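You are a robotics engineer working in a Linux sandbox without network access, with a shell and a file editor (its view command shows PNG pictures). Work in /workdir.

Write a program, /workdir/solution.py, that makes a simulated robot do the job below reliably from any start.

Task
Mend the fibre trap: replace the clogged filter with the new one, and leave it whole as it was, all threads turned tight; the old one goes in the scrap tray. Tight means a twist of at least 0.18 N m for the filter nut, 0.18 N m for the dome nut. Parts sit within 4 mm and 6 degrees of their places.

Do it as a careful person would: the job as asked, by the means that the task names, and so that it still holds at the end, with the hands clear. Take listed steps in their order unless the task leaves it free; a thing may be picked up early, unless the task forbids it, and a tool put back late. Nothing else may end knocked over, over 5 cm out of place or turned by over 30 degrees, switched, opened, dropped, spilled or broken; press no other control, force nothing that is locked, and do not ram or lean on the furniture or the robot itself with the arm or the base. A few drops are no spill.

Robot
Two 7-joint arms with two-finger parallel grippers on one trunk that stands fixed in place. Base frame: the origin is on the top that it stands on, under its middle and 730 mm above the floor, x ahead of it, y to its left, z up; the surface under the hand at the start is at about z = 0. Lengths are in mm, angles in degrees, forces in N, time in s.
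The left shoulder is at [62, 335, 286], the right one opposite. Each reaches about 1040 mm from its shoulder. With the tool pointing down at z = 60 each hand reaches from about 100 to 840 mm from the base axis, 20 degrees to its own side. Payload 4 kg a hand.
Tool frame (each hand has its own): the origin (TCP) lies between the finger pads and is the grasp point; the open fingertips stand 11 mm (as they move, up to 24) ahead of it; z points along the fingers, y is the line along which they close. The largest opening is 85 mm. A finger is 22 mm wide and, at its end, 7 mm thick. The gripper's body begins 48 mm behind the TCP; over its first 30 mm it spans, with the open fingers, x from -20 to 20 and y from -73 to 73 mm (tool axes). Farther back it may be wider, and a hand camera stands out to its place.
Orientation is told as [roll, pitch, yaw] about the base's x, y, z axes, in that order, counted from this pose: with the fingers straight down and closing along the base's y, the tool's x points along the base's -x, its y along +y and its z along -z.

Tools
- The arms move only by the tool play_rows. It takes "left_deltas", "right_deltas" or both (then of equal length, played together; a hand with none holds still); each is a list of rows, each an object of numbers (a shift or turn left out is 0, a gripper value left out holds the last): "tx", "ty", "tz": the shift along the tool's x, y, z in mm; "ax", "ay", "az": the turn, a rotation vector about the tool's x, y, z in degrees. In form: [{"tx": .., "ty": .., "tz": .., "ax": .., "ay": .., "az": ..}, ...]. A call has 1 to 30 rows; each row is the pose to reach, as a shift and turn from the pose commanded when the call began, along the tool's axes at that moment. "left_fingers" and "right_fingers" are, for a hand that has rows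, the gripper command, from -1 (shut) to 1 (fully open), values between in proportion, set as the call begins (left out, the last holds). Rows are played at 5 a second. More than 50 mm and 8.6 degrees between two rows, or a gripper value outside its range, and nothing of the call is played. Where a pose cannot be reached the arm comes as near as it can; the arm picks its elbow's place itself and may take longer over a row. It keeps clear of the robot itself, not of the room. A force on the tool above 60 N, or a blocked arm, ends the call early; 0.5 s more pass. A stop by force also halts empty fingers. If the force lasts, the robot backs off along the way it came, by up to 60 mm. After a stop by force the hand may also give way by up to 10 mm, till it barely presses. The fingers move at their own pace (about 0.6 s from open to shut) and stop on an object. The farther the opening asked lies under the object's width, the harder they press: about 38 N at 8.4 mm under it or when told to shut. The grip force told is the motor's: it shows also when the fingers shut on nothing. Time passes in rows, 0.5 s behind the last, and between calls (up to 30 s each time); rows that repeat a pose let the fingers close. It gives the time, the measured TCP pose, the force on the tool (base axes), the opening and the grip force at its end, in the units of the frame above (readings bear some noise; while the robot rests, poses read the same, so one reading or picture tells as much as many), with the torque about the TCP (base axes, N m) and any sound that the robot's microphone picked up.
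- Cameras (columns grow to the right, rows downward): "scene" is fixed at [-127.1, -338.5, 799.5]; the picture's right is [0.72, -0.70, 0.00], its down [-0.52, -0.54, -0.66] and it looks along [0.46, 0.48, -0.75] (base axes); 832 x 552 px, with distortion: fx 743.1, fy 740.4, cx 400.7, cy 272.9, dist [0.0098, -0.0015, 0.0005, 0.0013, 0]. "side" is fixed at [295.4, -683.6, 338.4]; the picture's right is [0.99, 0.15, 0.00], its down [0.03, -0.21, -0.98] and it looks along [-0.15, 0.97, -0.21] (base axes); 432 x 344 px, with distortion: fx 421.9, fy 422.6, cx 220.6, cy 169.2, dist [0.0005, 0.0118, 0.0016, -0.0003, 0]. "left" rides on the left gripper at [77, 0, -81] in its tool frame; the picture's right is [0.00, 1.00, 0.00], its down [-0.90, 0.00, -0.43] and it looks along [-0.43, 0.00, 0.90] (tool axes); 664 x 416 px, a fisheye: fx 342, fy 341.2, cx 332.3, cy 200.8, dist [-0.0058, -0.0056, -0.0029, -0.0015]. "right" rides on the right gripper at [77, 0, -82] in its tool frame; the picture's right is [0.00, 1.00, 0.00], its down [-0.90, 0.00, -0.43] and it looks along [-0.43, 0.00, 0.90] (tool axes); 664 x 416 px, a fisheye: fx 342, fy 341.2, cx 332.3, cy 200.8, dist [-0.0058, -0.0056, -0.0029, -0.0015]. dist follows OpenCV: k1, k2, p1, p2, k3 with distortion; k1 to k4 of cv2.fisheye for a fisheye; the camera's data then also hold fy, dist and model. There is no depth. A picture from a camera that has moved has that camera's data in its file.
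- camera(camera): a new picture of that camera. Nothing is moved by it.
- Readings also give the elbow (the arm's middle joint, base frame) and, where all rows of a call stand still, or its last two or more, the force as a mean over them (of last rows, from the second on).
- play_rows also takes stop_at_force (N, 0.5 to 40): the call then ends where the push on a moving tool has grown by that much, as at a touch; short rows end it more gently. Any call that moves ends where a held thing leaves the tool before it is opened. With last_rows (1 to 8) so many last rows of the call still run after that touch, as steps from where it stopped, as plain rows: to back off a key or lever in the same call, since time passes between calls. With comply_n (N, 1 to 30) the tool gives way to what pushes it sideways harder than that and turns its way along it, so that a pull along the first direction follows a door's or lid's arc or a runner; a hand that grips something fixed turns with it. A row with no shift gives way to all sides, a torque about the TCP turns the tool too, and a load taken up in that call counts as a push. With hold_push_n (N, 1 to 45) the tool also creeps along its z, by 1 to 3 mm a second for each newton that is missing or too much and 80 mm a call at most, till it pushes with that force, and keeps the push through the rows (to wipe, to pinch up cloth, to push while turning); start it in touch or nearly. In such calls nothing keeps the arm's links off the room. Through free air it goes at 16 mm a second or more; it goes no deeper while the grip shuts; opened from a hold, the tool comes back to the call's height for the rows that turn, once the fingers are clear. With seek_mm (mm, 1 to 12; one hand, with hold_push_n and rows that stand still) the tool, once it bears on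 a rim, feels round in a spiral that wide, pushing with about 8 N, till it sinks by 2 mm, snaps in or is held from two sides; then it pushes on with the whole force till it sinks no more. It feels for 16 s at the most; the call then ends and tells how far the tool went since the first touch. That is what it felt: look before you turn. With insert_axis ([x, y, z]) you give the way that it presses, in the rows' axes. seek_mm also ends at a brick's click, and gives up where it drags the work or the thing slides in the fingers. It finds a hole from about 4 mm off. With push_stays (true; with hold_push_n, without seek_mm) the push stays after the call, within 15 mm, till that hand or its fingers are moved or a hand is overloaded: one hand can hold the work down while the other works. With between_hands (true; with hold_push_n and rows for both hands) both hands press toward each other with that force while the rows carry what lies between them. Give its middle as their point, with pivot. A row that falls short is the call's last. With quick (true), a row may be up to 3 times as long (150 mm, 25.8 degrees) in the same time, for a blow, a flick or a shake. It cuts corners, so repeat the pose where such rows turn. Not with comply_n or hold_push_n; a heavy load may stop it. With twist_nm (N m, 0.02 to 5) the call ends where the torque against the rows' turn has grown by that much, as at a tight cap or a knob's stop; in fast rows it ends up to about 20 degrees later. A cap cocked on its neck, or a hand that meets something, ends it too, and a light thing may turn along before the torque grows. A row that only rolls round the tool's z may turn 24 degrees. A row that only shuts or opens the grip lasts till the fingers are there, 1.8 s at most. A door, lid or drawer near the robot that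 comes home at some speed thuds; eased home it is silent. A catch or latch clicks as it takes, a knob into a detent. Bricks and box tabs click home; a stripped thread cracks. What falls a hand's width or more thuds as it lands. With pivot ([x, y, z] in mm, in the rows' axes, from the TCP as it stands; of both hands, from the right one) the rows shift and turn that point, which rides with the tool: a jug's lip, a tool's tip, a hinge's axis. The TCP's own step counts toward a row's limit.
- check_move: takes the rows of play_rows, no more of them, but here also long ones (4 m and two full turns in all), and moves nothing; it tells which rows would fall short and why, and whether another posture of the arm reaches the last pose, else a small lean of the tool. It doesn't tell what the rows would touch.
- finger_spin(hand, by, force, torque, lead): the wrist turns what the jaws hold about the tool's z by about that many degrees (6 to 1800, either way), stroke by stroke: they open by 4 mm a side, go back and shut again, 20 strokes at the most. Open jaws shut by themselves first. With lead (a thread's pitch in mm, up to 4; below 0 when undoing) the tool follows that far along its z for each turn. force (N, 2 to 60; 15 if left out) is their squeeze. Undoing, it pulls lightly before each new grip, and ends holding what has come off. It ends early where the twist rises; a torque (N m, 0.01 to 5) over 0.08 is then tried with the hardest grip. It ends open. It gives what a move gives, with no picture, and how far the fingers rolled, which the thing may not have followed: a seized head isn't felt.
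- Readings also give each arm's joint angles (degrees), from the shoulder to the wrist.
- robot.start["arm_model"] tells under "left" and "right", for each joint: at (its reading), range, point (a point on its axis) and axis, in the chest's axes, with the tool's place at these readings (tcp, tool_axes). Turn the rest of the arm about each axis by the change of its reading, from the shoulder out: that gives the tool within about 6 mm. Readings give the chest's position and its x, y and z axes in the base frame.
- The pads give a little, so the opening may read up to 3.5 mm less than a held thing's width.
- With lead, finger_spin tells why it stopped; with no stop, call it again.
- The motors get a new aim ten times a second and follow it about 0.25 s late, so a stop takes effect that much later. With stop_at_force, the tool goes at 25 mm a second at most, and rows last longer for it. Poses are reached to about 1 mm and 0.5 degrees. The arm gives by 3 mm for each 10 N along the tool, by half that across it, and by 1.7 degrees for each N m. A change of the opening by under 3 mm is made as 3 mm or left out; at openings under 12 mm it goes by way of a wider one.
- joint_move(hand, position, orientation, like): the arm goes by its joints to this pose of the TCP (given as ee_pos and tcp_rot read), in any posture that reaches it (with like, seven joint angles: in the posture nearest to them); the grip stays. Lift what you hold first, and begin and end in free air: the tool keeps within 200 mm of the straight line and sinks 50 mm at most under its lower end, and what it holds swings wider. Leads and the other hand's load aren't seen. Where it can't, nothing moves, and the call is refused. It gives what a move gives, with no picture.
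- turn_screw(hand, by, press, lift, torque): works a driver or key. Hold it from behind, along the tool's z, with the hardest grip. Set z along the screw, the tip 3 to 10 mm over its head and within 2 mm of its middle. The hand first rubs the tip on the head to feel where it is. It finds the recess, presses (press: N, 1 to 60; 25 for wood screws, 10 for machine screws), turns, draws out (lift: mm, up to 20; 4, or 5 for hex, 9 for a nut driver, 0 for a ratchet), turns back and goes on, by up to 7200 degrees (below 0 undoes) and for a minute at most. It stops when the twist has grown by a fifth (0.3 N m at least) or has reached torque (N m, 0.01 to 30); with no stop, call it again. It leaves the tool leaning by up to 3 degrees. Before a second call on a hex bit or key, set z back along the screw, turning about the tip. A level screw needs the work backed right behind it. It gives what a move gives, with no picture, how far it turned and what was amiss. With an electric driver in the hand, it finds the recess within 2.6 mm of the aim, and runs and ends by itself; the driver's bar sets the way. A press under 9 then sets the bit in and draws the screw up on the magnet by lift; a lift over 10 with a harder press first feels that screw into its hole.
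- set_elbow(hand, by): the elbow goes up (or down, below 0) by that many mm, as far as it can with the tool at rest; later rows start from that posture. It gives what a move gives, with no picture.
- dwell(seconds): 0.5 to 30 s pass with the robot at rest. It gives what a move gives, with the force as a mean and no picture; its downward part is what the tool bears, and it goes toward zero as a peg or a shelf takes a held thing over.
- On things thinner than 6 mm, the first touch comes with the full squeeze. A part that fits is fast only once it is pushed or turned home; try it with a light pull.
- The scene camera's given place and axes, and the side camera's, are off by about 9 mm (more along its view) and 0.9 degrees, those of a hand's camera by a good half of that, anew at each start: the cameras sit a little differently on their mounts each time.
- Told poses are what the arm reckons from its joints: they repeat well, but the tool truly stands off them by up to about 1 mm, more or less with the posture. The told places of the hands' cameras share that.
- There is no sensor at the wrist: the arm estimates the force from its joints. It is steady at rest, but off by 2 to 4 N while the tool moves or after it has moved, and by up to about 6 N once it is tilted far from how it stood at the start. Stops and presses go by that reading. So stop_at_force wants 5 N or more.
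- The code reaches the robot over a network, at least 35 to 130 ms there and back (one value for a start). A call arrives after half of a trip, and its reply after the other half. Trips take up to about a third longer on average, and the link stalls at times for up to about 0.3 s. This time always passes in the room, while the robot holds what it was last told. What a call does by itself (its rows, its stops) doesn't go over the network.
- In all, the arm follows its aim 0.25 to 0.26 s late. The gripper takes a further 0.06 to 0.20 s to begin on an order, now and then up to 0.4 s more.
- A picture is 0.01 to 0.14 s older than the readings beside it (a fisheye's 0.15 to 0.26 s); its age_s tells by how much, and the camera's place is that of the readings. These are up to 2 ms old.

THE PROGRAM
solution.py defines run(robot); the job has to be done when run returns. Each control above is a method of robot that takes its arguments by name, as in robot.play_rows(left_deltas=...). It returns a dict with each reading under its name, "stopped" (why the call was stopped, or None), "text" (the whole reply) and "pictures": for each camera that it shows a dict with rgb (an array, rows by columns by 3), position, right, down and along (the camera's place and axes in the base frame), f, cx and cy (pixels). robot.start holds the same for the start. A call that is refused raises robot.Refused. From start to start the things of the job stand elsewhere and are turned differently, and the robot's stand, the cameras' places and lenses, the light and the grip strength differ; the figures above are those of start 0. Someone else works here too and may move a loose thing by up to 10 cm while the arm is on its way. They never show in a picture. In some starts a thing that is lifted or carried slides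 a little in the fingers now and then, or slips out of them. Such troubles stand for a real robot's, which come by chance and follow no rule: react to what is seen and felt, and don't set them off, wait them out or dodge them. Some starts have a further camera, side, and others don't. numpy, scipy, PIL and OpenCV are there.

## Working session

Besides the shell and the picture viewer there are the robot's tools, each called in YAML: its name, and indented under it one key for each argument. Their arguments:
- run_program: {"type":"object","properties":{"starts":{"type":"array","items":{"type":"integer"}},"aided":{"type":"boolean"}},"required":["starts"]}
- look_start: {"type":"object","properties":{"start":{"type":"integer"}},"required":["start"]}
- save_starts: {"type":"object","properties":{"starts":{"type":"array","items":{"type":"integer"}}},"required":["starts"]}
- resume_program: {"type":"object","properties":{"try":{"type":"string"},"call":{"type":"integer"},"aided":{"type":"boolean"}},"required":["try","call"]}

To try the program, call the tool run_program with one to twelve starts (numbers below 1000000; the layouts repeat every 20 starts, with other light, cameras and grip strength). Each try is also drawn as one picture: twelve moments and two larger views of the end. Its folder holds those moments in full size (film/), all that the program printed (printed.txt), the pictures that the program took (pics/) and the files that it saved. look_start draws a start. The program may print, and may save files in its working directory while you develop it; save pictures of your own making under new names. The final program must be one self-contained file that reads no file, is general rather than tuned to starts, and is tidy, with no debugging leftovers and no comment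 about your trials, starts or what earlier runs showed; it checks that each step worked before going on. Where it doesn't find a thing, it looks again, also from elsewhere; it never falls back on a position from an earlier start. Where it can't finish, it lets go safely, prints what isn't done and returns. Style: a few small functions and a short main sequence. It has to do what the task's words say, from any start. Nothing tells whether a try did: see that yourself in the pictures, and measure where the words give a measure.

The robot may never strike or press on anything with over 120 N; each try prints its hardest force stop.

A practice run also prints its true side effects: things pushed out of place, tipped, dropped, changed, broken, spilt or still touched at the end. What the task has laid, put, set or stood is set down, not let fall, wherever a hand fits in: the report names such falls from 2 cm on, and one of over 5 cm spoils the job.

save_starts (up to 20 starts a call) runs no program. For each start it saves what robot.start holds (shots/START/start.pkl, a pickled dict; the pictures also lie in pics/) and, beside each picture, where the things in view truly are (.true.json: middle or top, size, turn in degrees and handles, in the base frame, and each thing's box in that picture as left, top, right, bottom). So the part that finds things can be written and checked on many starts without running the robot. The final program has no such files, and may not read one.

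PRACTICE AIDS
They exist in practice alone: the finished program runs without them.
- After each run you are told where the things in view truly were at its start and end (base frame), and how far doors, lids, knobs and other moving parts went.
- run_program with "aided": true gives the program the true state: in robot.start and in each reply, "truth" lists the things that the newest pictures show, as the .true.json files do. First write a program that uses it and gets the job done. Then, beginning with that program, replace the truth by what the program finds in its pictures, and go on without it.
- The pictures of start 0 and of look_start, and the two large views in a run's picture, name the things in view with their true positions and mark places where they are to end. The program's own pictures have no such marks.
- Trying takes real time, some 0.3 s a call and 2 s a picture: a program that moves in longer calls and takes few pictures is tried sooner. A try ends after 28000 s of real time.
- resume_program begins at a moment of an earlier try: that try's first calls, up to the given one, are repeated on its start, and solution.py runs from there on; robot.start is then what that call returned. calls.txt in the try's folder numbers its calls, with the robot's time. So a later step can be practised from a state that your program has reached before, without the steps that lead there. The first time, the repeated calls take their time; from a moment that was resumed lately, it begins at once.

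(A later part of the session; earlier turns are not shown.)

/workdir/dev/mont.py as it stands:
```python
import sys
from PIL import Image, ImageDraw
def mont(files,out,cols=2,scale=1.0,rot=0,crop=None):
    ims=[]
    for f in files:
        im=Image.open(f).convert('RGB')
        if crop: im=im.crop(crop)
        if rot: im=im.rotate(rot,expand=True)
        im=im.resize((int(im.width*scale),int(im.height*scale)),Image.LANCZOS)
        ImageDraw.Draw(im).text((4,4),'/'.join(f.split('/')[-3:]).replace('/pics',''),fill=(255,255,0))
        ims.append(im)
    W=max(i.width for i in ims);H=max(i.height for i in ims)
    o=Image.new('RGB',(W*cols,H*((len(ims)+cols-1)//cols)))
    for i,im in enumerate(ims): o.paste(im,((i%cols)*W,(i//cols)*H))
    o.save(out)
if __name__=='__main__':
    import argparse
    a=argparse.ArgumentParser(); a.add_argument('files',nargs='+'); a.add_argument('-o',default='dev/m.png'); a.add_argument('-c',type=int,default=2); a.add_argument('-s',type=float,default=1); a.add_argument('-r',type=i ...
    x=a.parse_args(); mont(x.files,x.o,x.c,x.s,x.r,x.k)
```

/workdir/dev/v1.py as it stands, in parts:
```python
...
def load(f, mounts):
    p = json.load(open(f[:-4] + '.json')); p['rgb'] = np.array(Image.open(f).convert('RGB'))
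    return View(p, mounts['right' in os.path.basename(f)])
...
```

View /workdir/dev/m.png

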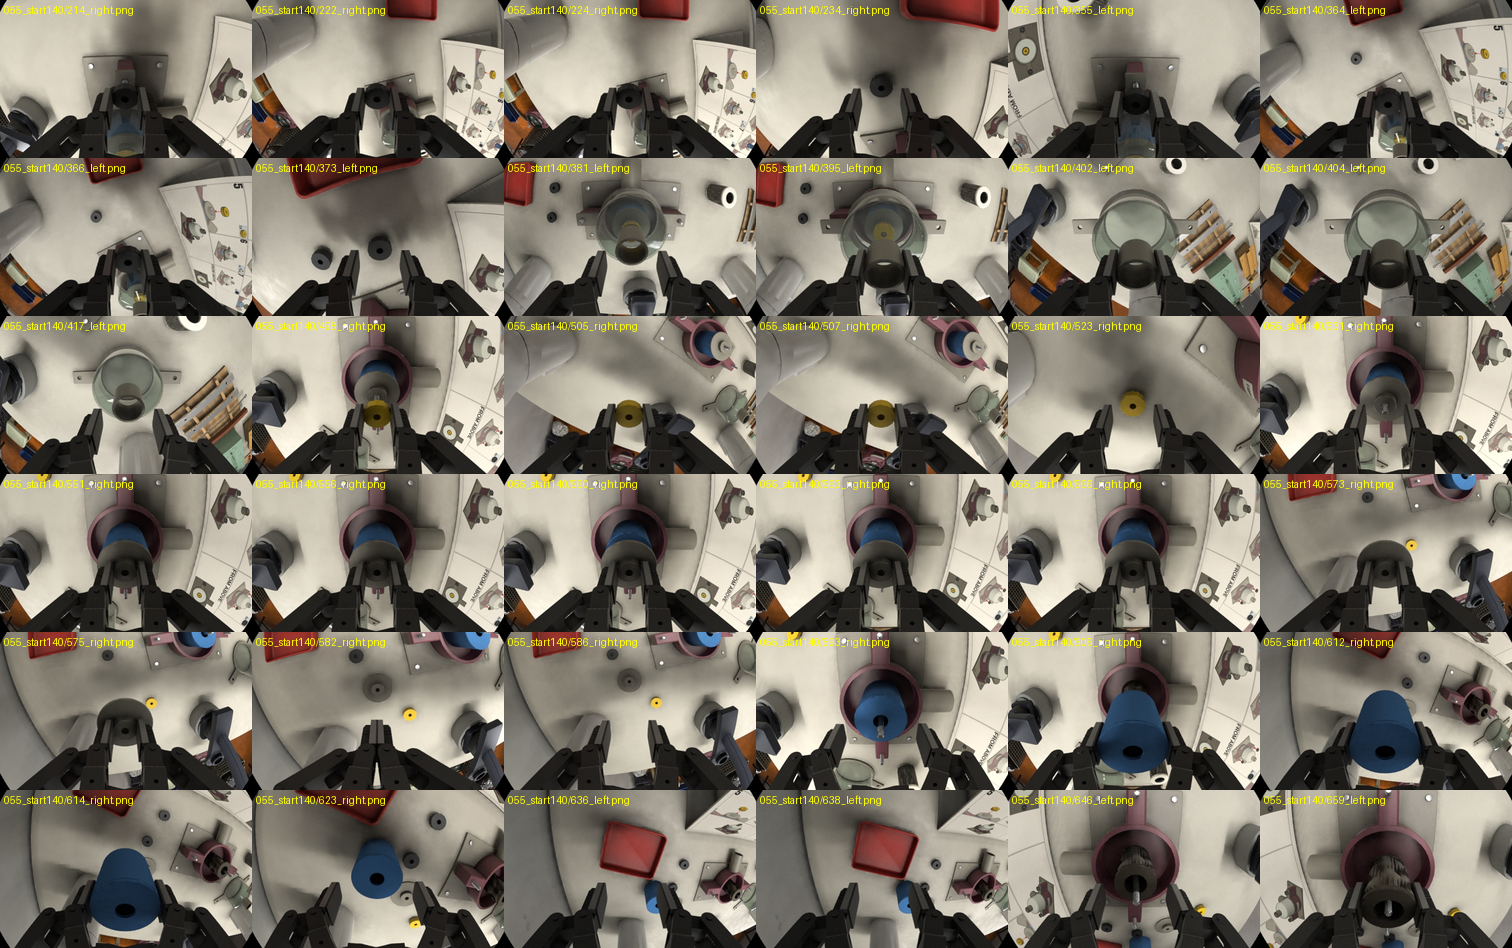

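View /workdir/dev/m1.png

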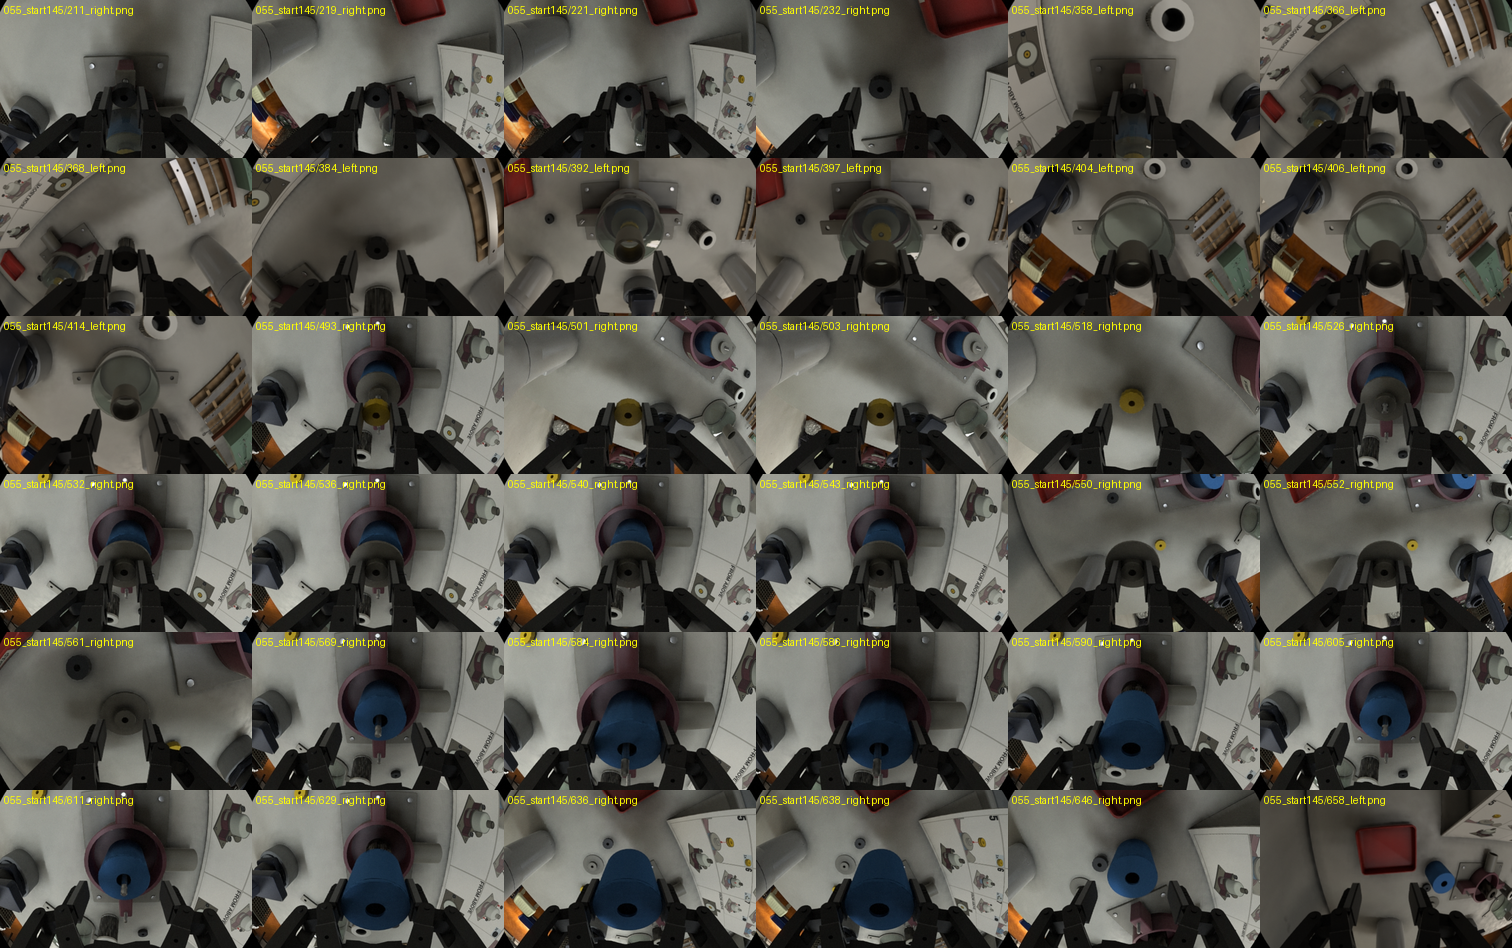

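View /workdir/dev/m2.png

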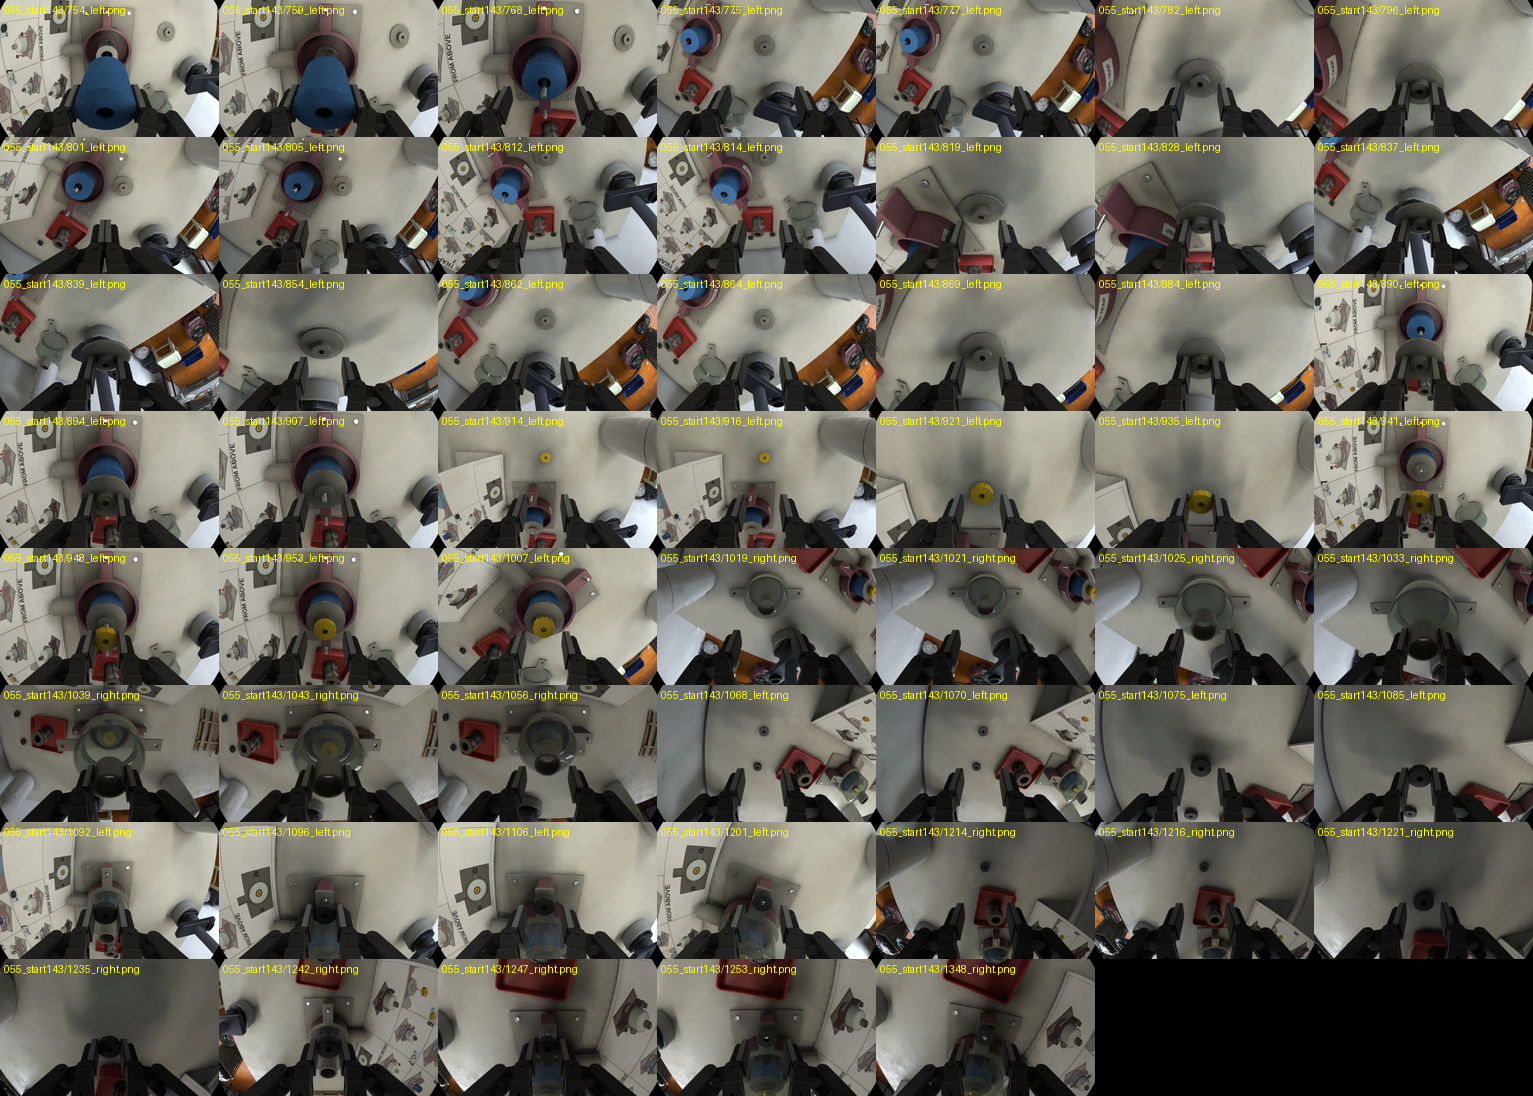

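run_program:
  starts: [152,153,154,155,156,157,158,159,170,171,178,183]

```text
start 152: the program ran to its end; ended at 1133 s after 561 calls; force stops 0; side effects: none; picture: runs/056_start152/film.png
truly, at the start (base frame, mm): new filter middle [414.0, -201.0, 34.0], turned 3.0 degrees; foam sleeve middle [287.0, -20.0, 51.0], turned -90.0 degrees; filter lid middle [287.0, -20.0, 92.0], turned -90.0 degrees; trap dome middle [287.0, -20.0, 106.0], turned -90.0 degrees; filter nut middle [287.0, -20.0, 105.0], turned -90.0 degrees; dome nut middle [287.0, 68.0, 63.0], turned -90.0 degrees; dome nut middle [287.0, -108.0, 63.0], turned -90.0 degrees; scrap tray top [221.0, 202.0, 4.0], turned -29.0 degrees; fibre trap leaflet middle [506.0, 74.0, 133.0], turned -77.0 degrees; clamp bar middle [297.0, -377.0, 21.0], turned 0.0 degrees; scrap tray middle [221.0, 202.0, 15.0], turned -29.0 degrees; clamp bar middle [297.0, -425.0, 21.0], turned 0.0 degrees; strip holder middle [297.0, -443.0, 9.0], turned -90.0 degrees; heating strip middle [297.0, -470.0, 19.0], turned 0.0 degrees; insulating bar middle [297.0, -512.0, 25.0], turned 0.0 degrees
truly, at the end (base frame, mm): new filter middle [414.0, -201.0, 34.0], turned 3.0 degrees; foam sleeve middle [286.0, -20.0, 51.0], turned -91.0 degrees; filter lid middle [287.0, -20.0, 92.0], turned -113.0 degrees; trap dome middle [110.0, -141.0, 56.0], turned -120.0 degrees; filter nut middle [301.0, -231.0, 7.0], turned 39.0 degrees; dome nut middle [219.0, -221.0, 7.0], turned 53.0 degrees; fibre trap leaflet middle [506.0, 74.0, 133.0], turned -77.0 degrees; scrap tray middle [221.0, 202.0, 15.0], turned -29.0 degrees; clamp bar middle [297.0, -377.0, 21.0], turned 0.0 degrees; clamp bar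 middle [297.0, -425.0, 21.0], turned 0.0 degrees; strip holder middle [297.0, -443.0, 9.0], turned -90.0 degrees
remove: it slipped out of the fingers
remove: it slipped out of the fingers
remove: row 1 steps farther than a row can; nothing moved
remove: row 1 steps farther than a row can; nothing moved
remove: row 1 steps farther than a row can; nothing moved
remove: row 1 steps farther than a row can; nothing moved
remove: row 1 steps farther than a row can; nothing moved
remove: row 1 steps farther than a row can; nothing moved
remove: row 1 steps farther than a row can; nothing moved
recover: row 1 steps farther than a row can; nothing moved
recover: row 1 steps farther than a row can; nothing moved
recover: row 1 steps farther than a row can; nothing moved
recover: row 1 steps farther than a row can; nothing moved
recover: row 1 steps farther than a row can; nothing moved
recover: row 1 steps farther than a row can; nothing moved
recover: row 1 steps farther than a row can; nothing moved
recover: row 1 steps farther than a row can; nothing moved
leave: row 1 steps farther than a row can; nothing moved
leave: row 1 steps farther than a row can; nothing moved
leave: row 1 steps farther than a row can; nothing moved
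leave: row 1 steps farther than a row can; nothing moved
leave: row 1 steps farther than a row can; nothing moved
leave: row 1 steps farther than a row can; nothing moved
leave: row 1 steps farther than a row can; nothing moved
leave: row 1 steps farther than a row can; nothing moved
Not done: remove the lid, remove the sleeve, scrap the clogged filter, refit the new filter, refit the sleeve, refit the lid, refit the filter nut, refit the dome, refit the right dome nut, refit the left dome nut

start 153: the program ran to its end; ended at 2809 s after 1467 calls; force stops 0; side effects: none; picture: runs/056_start153/film.png
truly, at the start (base frame, mm): new filter middle [92.0, 63.0, 34.0], turned 32.0 degrees; foam sleeve middle [237.0, 30.0, 51.0], turned -90.0 degrees; filter lid middle [237.0, 30.0, 92.0], turned -90.0 degrees; trap dome middle [237.0, 30.0, 106.0], turned -90.0 degrees; filter nut middle [237.0, 30.0, 105.0], turned -90.0 degrees; dome nut middle [237.0, 118.0, 63.0], turned -90.0 degrees; dome nut middle [237.0, -58.0, 63.0], turned -90.0 degrees; scrap tray top [251.0, 265.0, 4.0], turned 50.0 degrees; fibre trap leaflet middle [490.0, -47.0, 133.0], turned -81.0 degrees; scrap tray middle [251.0, 265.0, 15.0], turned 50.0 degrees; clamp bar middle [247.0, -327.0, 21.0], turned 0.0 degrees
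truly, at the end (base frame, mm): new filter middle [237.0, 30.0, 48.0], turned -84.0 degrees; foam sleeve middle [72.0, 168.0, 35.0], turned 134.0 degrees; filter lid middle [149.0, 191.0, 7.0], turned -164.0 degrees; trap dome middle [161.0, -180.0, 56.0], turned -30.0 degrees; filter nut middle [282.0, -190.0, 7.0], turned 83.0 degrees; dome nut middle [112.0, 156.0, 7.0], turned -156.0 degrees; dome nut middle [311.0, -149.0, 7.0], turned -6.0 degrees; clogged filter middle [250.0, 260.0, 38.0], turned -101.0 degrees; scrap tray top [251.0, 265.0, 4.0], turned 50.0 degrees
refit: the sleeve does not stay where it is
refit: the sleeve does not stay where it is
refit: the sleeve does not stay where it is
refit: the sleeve does not stay where it is
refit: the sleeve does not stay where it is
refit: the sleeve does not stay where it is
refit: the sleeve does not stay where it is
refit: the sleeve does not stay where it is
Not done: refit the sleeve, refit the lid, refit the filter nut, refit the dome, refit the right dome nut, refit the left dome nut

start 154: the program ran to its end; ended at 2603 s after 1248 calls; force stops 0; side effects: none; picture: runs/056_start154/film.png
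truly, at the start (base frame, mm): new filter middle [161.0, -261.0, 34.0], turned -92.0 degrees; foam sleeve middle [237.0, 30.0, 51.0], turned -90.0 degrees; filter lid middle [237.0, 30.0, 92.0], turned -90.0 degrees; trap dome middle [237.0, 30.0, 106.0], turned -90.0 degrees; filter nut middle [237.0, 30.0, 105.0], turned -90.0 degrees; dome nut middle [237.0, 118.0, 63.0], turned -90.0 degrees; dome nut middle [237.0, -58.0, 63.0], turned -90.0 degrees; scrap tray top [325.0, 294.0, 4.0], turned -69.0 degrees; fibre trap leaflet middle [493.0, -34.0, 133.0], turned -91.0 degrees; scrap tray middle [325.0, 294.0, 15.0], turned -69.0 degrees; clamp bar middle [247.0, -327.0, 21.0], turned 0.0 degrees; clamp bar middle [247.0, -375.0, 21.0], turned 0.0 degrees; strip holder middle [247.0, -393.0, 9.0], turned -90.0 degrees; heating strip middle [247.0, -420.0, 19.0], turned 0.0 degrees; insulating bar middle [247.0, -462.0, 25.0], turned 0.0 degrees
truly, at the end (base frame, mm): new filter middle [237.0, 30.0, 48.0], turned 133.0 degrees; foam sleeve middle [237.0, 31.0, 51.0], turned -88.0 degrees; filter lid middle [237.0, 30.0, 91.0], turned -89.0 degrees; trap dome middle [238.0, 29.0, 106.0], turned -90.0 degrees; filter nut middle [237.0, 30.0, 105.0], turned -124.0 degrees; dome nut middle [237.0, 118.0, 63.0], turned -32.0 degrees; dome nut middle [237.0, -58.0, 63.0], turned -21.0 degrees; clogged filter middle [344.0, 294.0, 38.0], turned -2.0 degrees; scrap tray top [325.0, 294.0, 4.0], turned -69.0 degrees
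The trap is mended.

start 155: the program ran to its end; ended at 2492 s after 1191 calls; force stops 0; side effects: none; picture: runs/056_start155/film.png
truly, at the start (base frame, mm): new filter middle [186.0, -209.0, 34.0], turned -8.0 degrees; foam sleeve middle [237.0, 30.0, 51.0], turned -90.0 degrees; filter lid middle [237.0, 30.0, 92.0], turned -90.0 degrees; trap dome middle [237.0, 30.0, 106.0], turned -90.0 degrees; filter nut middle [237.0, 30.0, 105.0], turned -90.0 degrees; dome nut middle [237.0, 118.0, 63.0], turned -90.0 degrees; dome nut middle [237.0, -58.0, 63.0], turned -90.0 degrees; scrap tray top [295.0, 316.0, 4.0], turned -117.0 degrees; fibre trap leaflet middle [503.0, 76.0, 133.0], turned -91.0 degrees; scrap tray middle [295.0, 316.0, 15.0], turned -117.0 degrees; clamp bar middle [247.0, -327.0, 21.0], turned 0.0 degrees; clamp bar middle [247.0, -375.0, 21.0], turned 0.0 degrees
truly, at the end (base frame, mm): new filter middle [237.0, 30.0, 48.0], turned 97.0 degrees; foam sleeve middle [237.0, 31.0, 51.0], turned -89.0 degrees; filter lid middle [237.0, 30.0, 91.0], turned -90.0 degrees; trap dome middle [237.0, 29.0, 106.0], turned -90.0 degrees; filter nut middle [237.0, 30.0, 105.0], turned 120.0 degrees; dome nut middle [237.0, 118.0, 63.0], turned -38.0 degrees; dome nut middle [237.0, -58.0, 63.0], turned -28.0 degrees; clogged filter middle [283.0, 296.0, 38.0], turned -75.0 degrees; scrap tray top [295.0, 316.0, 4.0], turned -117.0 degrees
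The trap is mended.

start 156: the program ran to its end; ended at 2511 s after 1264 calls; force stops 0; side effects: none; picture: runs/056_start156/film.png
truly, at the start (base frame, mm): new filter middle [360.0, -219.0, 34.0], turned -46.0 degrees; foam sleeve middle [337.0, -20.0, 51.0], turned -90.0 degrees; filter lid middle [337.0, -20.0, 92.0], turned -90.0 degrees; trap dome middle [337.0, -20.0, 106.0], turned -90.0 degrees; filter nut middle [337.0, -20.0, 105.0], turned -90.0 degrees; dome nut middle [337.0, 68.0, 63.0], turned -90.0 degrees; dome nut middle [337.0, -108.0, 63.0], turned -90.0 degrees; scrap tray top [313.0, 293.0, 4.0], turned -118.0 degrees; fibre trap leaflet middle [610.0, -53.0, 133.0], turned -92.0 degrees; scrap tray middle [313.0, 293.0, 15.0], turned -118.0 degrees; clamp bar middle [347.0, -377.0, 21.0], turned 0.0 degrees; clamp bar middle [347.0, -425.0, 21.0], turned 0.0 degrees; strip holder middle [347.0, -443.0, 9.0], turned -90.0 degrees; heating strip middle [347.0, -470.0, 19.0], turned 0.0 degrees
truly, at the end (base frame, mm): new filter middle [337.0, -20.0, 48.0], turned -107.0 degrees; foam sleeve middle [337.0, -20.0, 51.0], turned -89.0 degrees; filter lid middle [337.0, -20.0, 91.0], turned -90.0 degrees; trap dome middle [337.0, -19.0, 106.0], turned -90.0 degrees; filter nut middle [337.0, -20.0, 105.0], turned -114.0 degrees; dome nut middle [337.0, 68.0, 63.0], turned -14.0 degrees; dome nut middle [337.0, -108.0, 63.0], turned -44.0 degrees; clogged filter middle [340.0, 290.0, 38.0], turned -32.0 degrees; scrap tray top [313.0, 293.0, 4.0], turned -118.0 degrees
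The trap is mended.

start 157: the program ran to its end; ended at 2517 s after 1221 calls; force stops 0; side effects: none; picture: runs/056_start157/film.png
truly, at the start (base frame, mm): new filter middle [158.0, -144.0, 34.0], turned -40.0 degrees; foam sleeve middle [287.0, 30.0, 51.0], turned -90.0 degrees; filter lid middle [287.0, 30.0, 92.0], turned -90.0 degrees; trap dome middle [287.0, 30.0, 106.0], turned -90.0 degrees; filter nut middle [287.0, 30.0, 105.0], turned -90.0 degrees; dome nut middle [287.0, 118.0, 63.0], turned -90.0 degrees; dome nut middle [287.0, -58.0, 63.0], turned -90.0 degrees; scrap tray top [291.0, 297.0, 4.0], turned -90.0 degrees; fibre trap leaflet middle [568.0, -54.0, 133.0], turned -87.0 degrees; scrap tray middle [291.0, 297.0, 15.0], turned -90.0 degrees; clamp bar middle [297.0, -327.0, 21.0], turned 0.0 degrees; clamp bar middle [297.0, -375.0, 21.0], turned 0.0 degrees; strip holder middle [297.0, -393.0, 9.0], turned -90.0 degrees; heating strip middle [297.0, -420.0, 19.0], turned 0.0 degrees; insulating bar middle [297.0, -462.0, 25.0], turned 0.0 degrees
truly, at the end (base frame, mm): new filter middle [288.0, 30.0, 48.0], turned -101.0 degrees; foam sleeve middle [288.0, 30.0, 51.0], turned -91.0 degrees; filter lid middle [287.0, 30.0, 91.0], turned -90.0 degrees; trap dome middle [288.0, 30.0, 106.0], turned -90.0 degrees; filter nut middle [287.0, 30.0, 105.0], turned -114.0 degrees; dome nut middle [287.0, 118.0, 63.0], turned -138.0 degrees; dome nut middle [287.0, -58.0, 63.0], turned -52.0 degrees; clogged filter middle [285.0, 280.0, 38.0], turned -121.0 degrees; scrap tray top [291.0, 297.0, 4.0], turned -90.0 degrees
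The trap is mended.

start 158: the program ran to its end; ended at 2548 s after 1237 calls; force stops 0; side effects: none; picture: runs/056_start158/film.png
truly, at the start (base frame, mm): new filter middle [225.0, -219.0, 34.0], turned 78.0 degrees; foam sleeve middle [287.0, 30.0, 51.0], turned -90.0 degrees; filter lid middle [287.0, 30.0, 92.0], turned -90.0 degrees; trap dome middle [287.0, 30.0, 106.0], turned -90.0 degrees; filter nut middle [287.0, 30.0, 105.0], turned -90.0 degrees; dome nut middle [287.0, 118.0, 63.0], turned -90.0 degrees; dome nut middle [287.0, -58.0, 63.0], turned -90.0 degrees; scrap tray top [245.0, 242.0, 4.0], turned -54.0 degrees; fibre trap leaflet middle [552.0, 35.0, 133.0], turned -90.0 degrees; clamp bar middle [297.0, -327.0, 21.0], turned 0.0 degrees; scrap tray middle [245.0, 242.0, 15.0], turned -54.0 degrees; clamp bar middle [297.0, -375.0, 21.0], turned 0.0 degrees; strip holder middle [297.0, -393.0, 9.0], turned -90.0 degrees; heating strip middle [297.0, -420.0, 19.0], turned 0.0 degrees
truly, at the end (base frame, mm): new filter middle [287.0, 30.0, 48.0], turned 3.0 degrees; foam sleeve middle [286.0, 30.0, 51.0], turned -88.0 degrees; filter lid middle [288.0, 30.0, 91.0], turned -89.0 degrees; trap dome middle [288.0, 30.0, 106.0], turned -90.0 degrees; filter nut middle [287.0, 30.0, 105.0], turned 132.0 degrees; dome nut middle [287.0, 118.0, 63.0], turned -39.0 degrees; dome nut middle [287.0, -58.0, 63.0], turned -26.0 degrees; clogged filter middle [241.0, 244.0, 38.0], turned 164.0 degrees; scrap tray top [245.0, 242.0, 4.0], turned -54.0 degrees
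The trap is mended.

start 159: the program ran to its end; ended at 2468 s after 1225 calls; force stops 0; side effects: none; picture: runs/056_start159/film.png
truly, at the start (base frame, mm): new filter middle [376.0, -86.0, 34.0], turned -176.0 degrees; foam sleeve middle [337.0, 80.0, 51.0], turned -90.0 degrees; filter lid middle [337.0, 80.0, 92.0], turned -90.0 degrees; trap dome middle [337.0, 80.0, 106.0], turned -90.0 degrees; filter nut middle [337.0, 80.0, 105.0], turned -90.0 degrees; dome nut middle [337.0, 168.0, 63.0], turned -90.0 degrees; dome nut middle [337.0, -8.0, 63.0], turned -90.0 degrees; scrap tray top [485.0, 361.0, 4.0], turned -101.0 degrees; fibre trap leaflet middle [557.0, 23.0, 133.0], turned -98.0 degrees; scrap tray middle [485.0, 361.0, 15.0], turned -101.0 degrees; clamp bar middle [347.0, -277.0, 21.0], turned 0.0 degrees; clamp bar middle [347.0, -325.0, 21.0], turned 0.0 degrees; strip holder middle [347.0, -343.0, 9.0], turned -90.0 degrees; heating strip middle [347.0, -370.0, 19.0], turned 0.0 degrees
truly, at the end (base frame, mm): new filter middle [337.0, 80.0, 48.0], turned 113.0 degrees; foam sleeve middle [337.0, 81.0, 51.0], turned -90.0 degrees; filter lid middle [337.0, 80.0, 91.0], turned -90.0 degrees; trap dome middle [337.0, 79.0, 106.0], turned -90.0 degrees; filter nut middle [337.0, 80.0, 105.0], turned 125.0 degrees; dome nut middle [337.0, 168.0, 63.0], turned -36.0 degrees; dome nut middle [337.0, -8.0, 63.0], turned -31.0 degrees; clogged filter middle [486.0, 368.0, 38.0], turned 0.0 degrees; scrap tray top [485.0, 361.0, 4.0], turned -101.0 degrees
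The trap is mended.

start 170: the program ran to its end; ended at 2603 s after 1281 calls; force stops 0; side effects: none; picture: runs/056_start170/film.png
truly, at the start (base frame, mm): new filter middle [260.0, -243.0, 34.0], turned 106.0 degrees; foam sleeve middle [237.0, -70.0, 51.0], turned -90.0 degrees; filter lid middle [237.0, -70.0, 92.0], turned -90.0 degrees; trap dome middle [237.0, -70.0, 106.0], turned -90.0 degrees; filter nut middle [237.0, -70.0, 105.0], turned -90.0 degrees; dome nut middle [237.0, 18.0, 63.0], turned -90.0 degrees; dome nut middle [237.0, -158.0, 63.0], turned -90.0 degrees; scrap tray top [412.0, 206.0, 4.0], turned -117.0 degrees; fibre trap leaflet middle [456.0, -146.0, 133.0], turned -99.0 degrees; scrap tray middle [412.0, 206.0, 15.0], turned -117.0 degrees; clamp bar middle [247.0, -427.0, 21.0], turned 0.0 degrees; clamp bar middle [247.0, -475.0, 21.0], turned 0.0 degrees; strip holder middle [247.0, -493.0, 9.0], turned -90.0 degrees; heating strip middle [247.0, -520.0, 19.0], turned 0.0 degrees; insulating bar middle [247.0, -562.0, 25.0], turned 0.0 degrees
truly, at the end (base frame, mm): new filter middle [237.0, -71.0, 48.0], turned 106.0 degrees; foam sleeve middle [237.0, -69.0, 51.0], turned -90.0 degrees; filter lid middle [236.0, -70.0, 91.0], turned -85.0 degrees; trap dome middle [237.0, -69.0, 106.0], turned -90.0 degrees; filter nut middle [237.0, -70.0, 105.0], turned -120.0 degrees; dome nut middle [237.0, 18.0, 63.0], turned -32.0 degrees; dome nut middle [237.0, -158.0, 63.0], turned -21.0 degrees; clogged filter middle [415.0, 209.0, 38.0], turned -14.0 degrees; scrap tray top [412.0, 206.0, 4.0], turned -117.0 degrees
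The trap is mended.

start 171: the program ran to its end; ended at 2759 s after 1314 calls; force stops 0; side effects: none; picture: runs/056_start171/film.png
truly, at the start (base frame, mm): new filter middle [354.0, -201.0, 34.0], turned -41.0 degrees; foam sleeve middle [337.0, 30.0, 51.0], turned -90.0 degrees; filter lid middle [337.0, 30.0, 92.0], turned -90.0 degrees; trap dome middle [337.0, 30.0, 106.0], turned -90.0 degrees; filter nut middle [337.0, 30.0, 105.0], turned -90.0 degrees; dome nut middle [337.0, 118.0, 63.0], turned -90.0 degrees; dome nut middle [337.0, -58.0, 63.0], turned -90.0 degrees; scrap tray top [375.0, 255.0, 4.0], turned 92.0 degrees; fibre trap leaflet middle [576.0, -13.0, 133.0], turned -91.0 degrees; scrap tray middle [375.0, 255.0, 15.0], turned 92.0 degrees; clamp bar middle [347.0, -327.0, 21.0], turned 0.0 degrees
truly, at the end (base frame, mm): new filter middle [336.0, 31.0, 48.0], turned 157.0 degrees; foam sleeve middle [337.0, 31.0, 50.0], turned -87.0 degrees; filter lid middle [336.0, 30.0, 91.0], turned -91.0 degrees; trap dome middle [337.0, 31.0, 106.0], turned -90.0 degrees; filter nut middle [337.0, 30.0, 105.0], turned 33.0 degrees; dome nut middle [337.0, 118.0, 63.0], turned -30.0 degrees; dome nut middle [337.0, -58.0, 63.0], turned -26.0 degrees; clogged filter middle [378.0, 259.0, 38.0], turned 30.0 degrees; scrap tray top [375.0, 255.0, 4.0], turned 92.0 degrees
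refit: the filter nut is not where it should be
The trap is mended.

start 178: the program ran to its end; ended at 2571 s after 1284 calls; force stops 0; side effects: none; picture: runs/056_start178/film.png
truly, at the start (base frame, mm): new filter middle [225.0, -219.0, 34.0], turned 77.0 degrees; foam sleeve middle [287.0, 30.0, 51.0], turned -90.0 degrees; filter lid middle [287.0, 30.0, 92.0], turned -90.0 degrees; trap dome middle [287.0, 30.0, 106.0], turned -90.0 degrees; filter nut middle [287.0, 30.0, 105.0], turned -90.0 degrees; dome nut middle [287.0, 118.0, 63.0], turned -90.0 degrees; dome nut middle [287.0, -58.0, 63.0], turned -90.0 degrees; scrap tray top [245.0, 242.0, 4.0], turned -54.0 degrees; fibre trap leaflet middle [553.0, 35.0, 133.0], turned -90.0 degrees; scrap tray middle [245.0, 242.0, 15.0], turned -54.0 degrees; clamp bar middle [297.0, -327.0, 21.0], turned 0.0 degrees
truly, at the end (base frame, mm): new filter middle [287.0, 30.0, 48.0], turned 4.0 degrees; foam sleeve middle [287.0, 31.0, 51.0], turned -90.0 degrees; filter lid middle [287.0, 30.0, 91.0], turned -92.0 degrees; trap dome middle [287.0, 29.0, 106.0], turned -91.0 degrees; filter nut middle [287.0, 30.0, 105.0], turned 146.0 degrees; dome nut middle [287.0, 118.0, 63.0], turned -25.0 degrees; dome nut middle [287.0, -58.0, 63.0], turned -41.0 degrees; clogged filter middle [244.0, 244.0, 38.0], turned 164.0 degrees; scrap tray top [245.0, 242.0, 4.0], turned -54.0 degrees
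refit: the filter nut is not where it should be
The trap is mended.

start 183: the program ran to its end; ended at 2526 s after 1215 calls; force stops 0; side effects: none; picture: runs/056_start183/film.png
truly, at the start (base frame, mm): new filter middle [129.0, -193.0, 34.0], turned -176.0 degrees; foam sleeve middle [287.0, -70.0, 51.0], turned -90.0 degrees; filter lid middle [287.0, -70.0, 92.0], turned -90.0 degrees; trap dome middle [287.0, -70.0, 106.0], turned -90.0 degrees; filter nut middle [287.0, -70.0, 105.0], turned -90.0 degrees; dome nut middle [287.0, 18.0, 63.0], turned -90.0 degrees; dome nut middle [287.0, -158.0, 63.0], turned -90.0 degrees; scrap tray top [274.0, 129.0, 4.0], turned -102.0 degrees; fibre trap leaflet middle [489.0, -67.0, 133.0], turned -97.0 degrees; clamp bar middle [297.0, -427.0, 21.0], turned 0.0 degrees; clamp bar middle [297.0, -475.0, 21.0], turned 0.0 degrees; heating strip middle [297.0, -520.0, 19.0], turned 0.0 degrees; strip holder middle [297.0, -493.0, 9.0], turned -90.0 degrees; insulating bar middle [297.0, -562.0, 25.0], turned 0.0 degrees; scrap tray middle [274.0, 129.0, 15.0], turned -102.0 degrees; strip cover middle [412.0, -735.0, 56.0], turned -90.0 degrees
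truly, at the end (base frame, mm): new filter middle [287.0, -70.0, 48.0], turned 119.0 degrees; foam sleeve middle [287.0, -70.0, 51.0], turned -110.0 degrees; filter lid middle [287.0, -70.0, 91.0], turned -114.0 degrees; trap dome middle [287.0, -70.0, 106.0], turned -90.0 degrees; filter nut middle [287.0, -70.0, 105.0], turned 121.0 degrees; dome nut middle [287.0, 18.0, 63.0], turned -37.0 degrees; dome nut middle [287.0, -158.0, 63.0], turned -26.0 degrees; clogged filter middle [276.0, 133.0, 38.0], turned -128.0 degrees; scrap tray top [274.0, 129.0, 4.0], turned -102.0 degrees
The trap is mended.
```

```bash
cd /workdir; p(){ ls runs/056_start$1/pics/*.png | sort -V | sed -n "$2p"; }; ls runs/056_start152/pics/*.png | wc -l;  ls runs/056_start153/pics/*.png | wc -l; python3 dev/mont.py $(ls runs/056_start152/pics/*.png | sort -V | tail -12) -o dev/m.png -c 4 -s 0.56; tail -75 runs/056_start152/calls.txt | tr '\n' ';' | cut -c1-2500; echo; python3 - <<'E'
import json,glob,numpy as np
for f in sorted(glob.glob('runs/056_start152/pics/*.json'),key=lambda f:int(f.split('/')[-1].split('_')[0]))[-14:]:
    d=json.load(open(f)); 
    if 'right' in d: print(f.split('/')[-1], np.round(d['position'],1), np.round(d['right'],3))
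E
ls runs/056_start153/pics/*.png | sort -V | xargs -n1 basename | tr '\n' ' '
```

```text
43
167
464 1033.2 s play_rows;465 1035.8 s play_rows;466 1037.7 s play_rows;467 1038.5 s play_rows;468 1039.5 s dwell;469 1039.5 s camera;470 1040.7 s dwell;471 1040.7 s camera;472 1041.5 s play_rows;473 1042.2 s play_rows;474 1046.8 s play_rows;475 1050.1 s play_rows;476 1053.7 s play_rows;477 1054.8 s play_rows;478 1055.9 s play_rows;479 1057.0 s dwell;480 1057.0 s camera;481 1059.0 s play_rows;482 1061.1 s play_rows;483 1062.4 s play_rows;484 1065.6 s joint_move;485 1068.7 s joint_move;486 1070.0 s play_rows;487 1071.6 s play_rows;488 1072.3 s play_rows;489 1073.7 s play_rows;490 1077.8 s play_rows;491 1078.8 s dwell;492 1078.9 s camera;493 1079.7 s play_rows;494 1080.4 s play_rows;495 1081.2 s play_rows;496 1081.9 s play_rows;497 1082.6 s play_rows;498 1083.4 s play_rows;499 1084.1 s play_rows;500 1084.9 s play_rows;501 1086.6 s play_rows;502 1087.9 s play_rows;503 1089.9 s play_rows;504 1090.9 s dwell;505 1091.0 s camera;506 1096.3 s play_rows;507 1097.1 s play_rows;508 1098.1 s dwell;509 1098.1 s camera;510 1103.5 s play_rows;511 1104.2 s play_rows;512 1105.3 s dwell;513 1105.3 s camera;514 1109.5 s play_rows;515 1110.5 s dwell;516 1110.5 s camera;517 1111.9 s play_rows;518 1113.1 s play_rows;519 1114.2 s play_rows;520 1115.4 s play_rows;521 1116.4 s play_rows;522 1117.4 s play_rows;523 1118.4 s play_rows;524 1119.4 s play_rows;525 1120.3 s play_rows;526 1121.3 s play_rows;527 1122.3 s play_rows;528 1123.3 s play_rows;529 1124.3 s play_rows;530 1125.2 s play_rows;531 1126.2 s play_rows;532 1127.2 s play_rows;533 1128.2 s play_rows;534 1129.2 s play_rows;535 1130.2 s play_rows;536 1131.2 s play_rows;537 1132.2 s play_rows;538 1133.2 s play_rows;

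396_left.json [363.9 -19.9 273.7] [-0.003 -1.     0.003]
407_left.json [362.7 -19.3 269.4] [ 0.005 -1.     0.002]
415_left.json [ 177.2 -178.   329.3] [-0.501 -0.866  0.002]
417_left.json [ 177.2 -178.   329.4] [-0.501 -0.866  0.002]
432_left.json [ 175.5 -178.6  228.6] [-0.501 -0.865  0.002]
514_left.json [287.  -97.3 231. ] [-1.    -0.001  0.   ]
521_left.json [ 374.1 -250.   296.7] [-0.264 -0.964 -0.001]
523_left.json [ 374.1 -250.   296.8] [-0.264 -0.964 -0.   ]
532_left.json [ 375.5 -250.1  130.8] [-0.256 -0.967 -0.   ]
545_right.json [287.9  57.  211.4] [ 1.    -0.002  0.002]
558_right.json [287.4  57.4 215.6] [1.    0.007 0.002]
562_right.json [288.8  57.7 214.9] [ 1.     0.002 -0.003]
566_right.json [288.2  57.8 214.9] [ 1.     0.006 -0.001]
569_right.json [257.   58.2 212. ] [0.957 0.002 0.289]
000_left.png 000_right.png 000_scene.png 000_side.png 010_left.png 013_left.png 017_left.png 020_left.png 024_left.png 027_left.png 031_left.png 034_left.png 038_left.png 048_right.png 051_right.png 055_right.png 058_right.png 062_right.png 065_right.png 069_right.png 072_right.png 195_right.png 203_right.png 205_right.png 215_right.png 337_left.png 343_left.png 345_left.png 358_left.png 366_left.png 379_left.png 387_left.png 389_left.png 397_left.png 474_left.png 481_left.png 483_left.png 497_left.png 510_right.png 521_right.png 524_right.png 527_right.png 534_right.png 536_right.png 545_right.png 553_right.png 567_right.png 574_right.png 576_right.png 592_right.png 600_right.png 602_right.png 610_right.png 621_right.png 629_right.png 631_right.png 641_right.png 649_right.png 651_right.png 656_right.png 666_right.png 674_right.png 676_right.png 688_right.png 700_left.png 702_left.png 707_left.png 720_left.png 726_left.png 732_left.png 737_left.png 748_right.png 750_right.png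 760_left.png 773_right.png 775_right.png 785_left.png 797_right.png 799_right.png 809_left.png 822_right.png 824_right.png 834_left.png 848_right.png 850_right.png 861_left.png 873_right.png 875_right.png 885_left.png 897_right.png 899_right.png 910_left.png 922_right.png 924_right.png 934_left.png 948_right.png 950_right.png 961_left.png 973_right.png 975_right.png 985_left.png 997_right.png 999_right.png 1010_left.png 1022_right.png 1024_right.png 1034_left.png 1048_right.png 1050_right.png 1060_left.png 1073_right.png 1075_right.png 1085_left.png 1097_right.png 1099_right.png 1109_left.png 1122_right.png 1124_right.png 1134_left.png 1148_right.png 1150_right.png 1160_left.png 1172_right.png 1174_right.png 1185_left.png 1197_right.png 1199_right.png 1209_left.png 1221_right.png 1223_right.png 1233_left.png 1248_right.png 1250_right.png 1260_left.png 1272_right.png 1274_right.png 1284_left.png 1296_right.png 1298_right.png 1308_left.png 1321_right.png 1323_right.png 1333_left.png 1347_right.png 1349_right.png 1359_left.png 1371_right.png 1373_right.png 1384_left.png 1396_right.png 1398_right.png 1408_left.png 1420_right.png 1422_right.png 1432_left.png 1446_right.png 1448_right.png 1459_left.png 1471_right.png 1473_right.png 1483_left.png 1495_right.png 1497_right.png 1507_left.png 1519_right.png 1521_right.png 1531_left.png 
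```

View /workdir/dev/m.png

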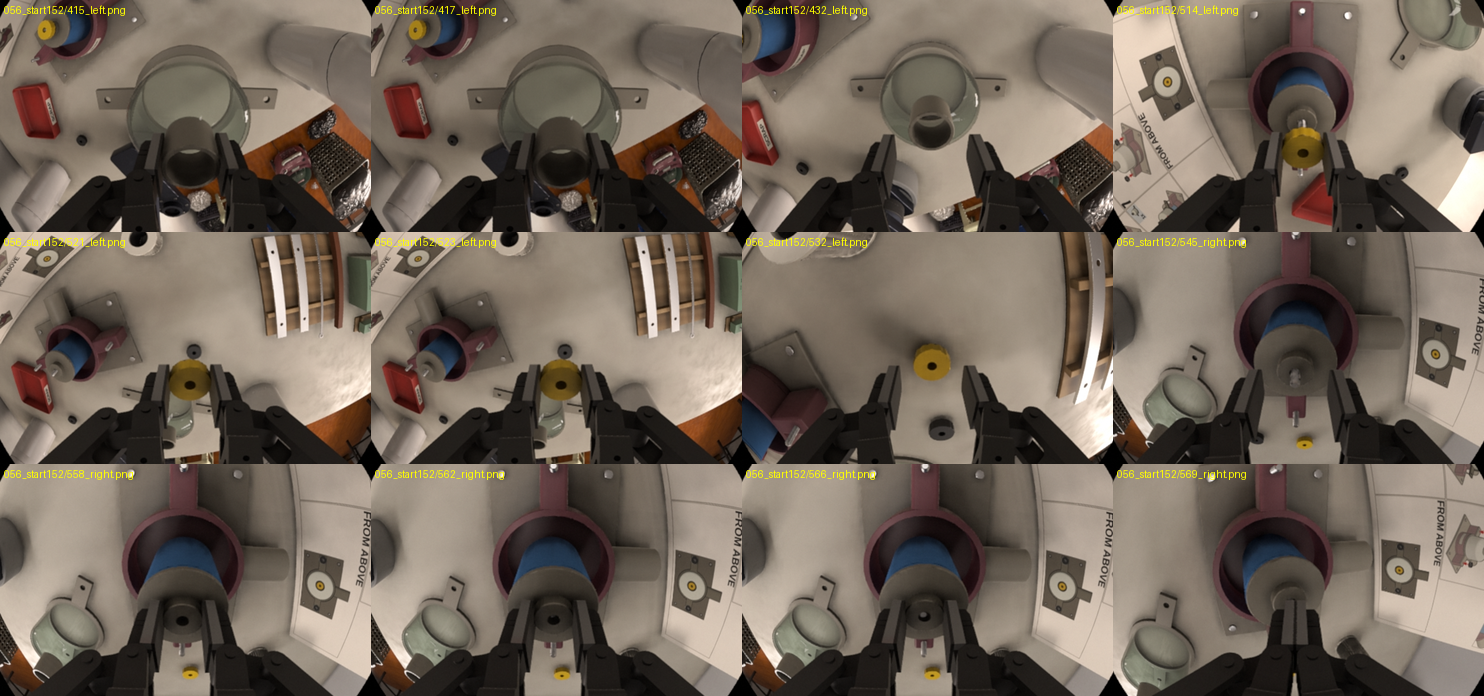

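```bash
cd /workdir && d=runs/056_start153/pics; python3 dev/mont.py $d/{553_right,574_right,592_right,600_right,649_right,688_right,700_left,737_left,748_right,750_right,760_left,773_right}.png -o dev/m.png -c 3 -s 0.75; python3 dev/mont.py $(ls runs/056_start152/pics/*.png | sort -V | sed -n 20,31p) -o dev/m1.png -c 4 -s 0.5; grep -n "camera" runs/056_start153/calls.txt | sed -n 55,85p | tr '\n' ';'
```

```text
596:596 1241.3 s camera;601:601 1249.5 s camera;611:611 1260.9 s camera;619:619 1271.2 s camera;621:621 1272.5 s camera;632:632 1290.0 s camera;644:644 1312.2 s camera;646:646 1313.4 s camera;651:651 1322.3 s camera;664:664 1336.4 s camera;670:670 1346.3 s camera;675:675 1354.2 s camera;680:680 1362.4 s camera;691:691 1381.8 s camera;693:693 1383.0 s camera;703:703 1404.4 s camera;715:715 1426.8 s camera;717:717 1428.0 s camera;727:727 1448.5 s camera;739:739 1471.2 s camera;741:741 1472.4 s camera;751:751 1493.7 s camera;763:763 1516.3 s camera;765:765 1517.5 s camera;775:775 1538.8 s camera;789:789 1563.4 s camera;791:791 1564.6 s camera;801:801 1585.3 s camera;813:813 1607.1 s camera;815:815 1608.2 s camera;825:825 1629.5 s camera;
```

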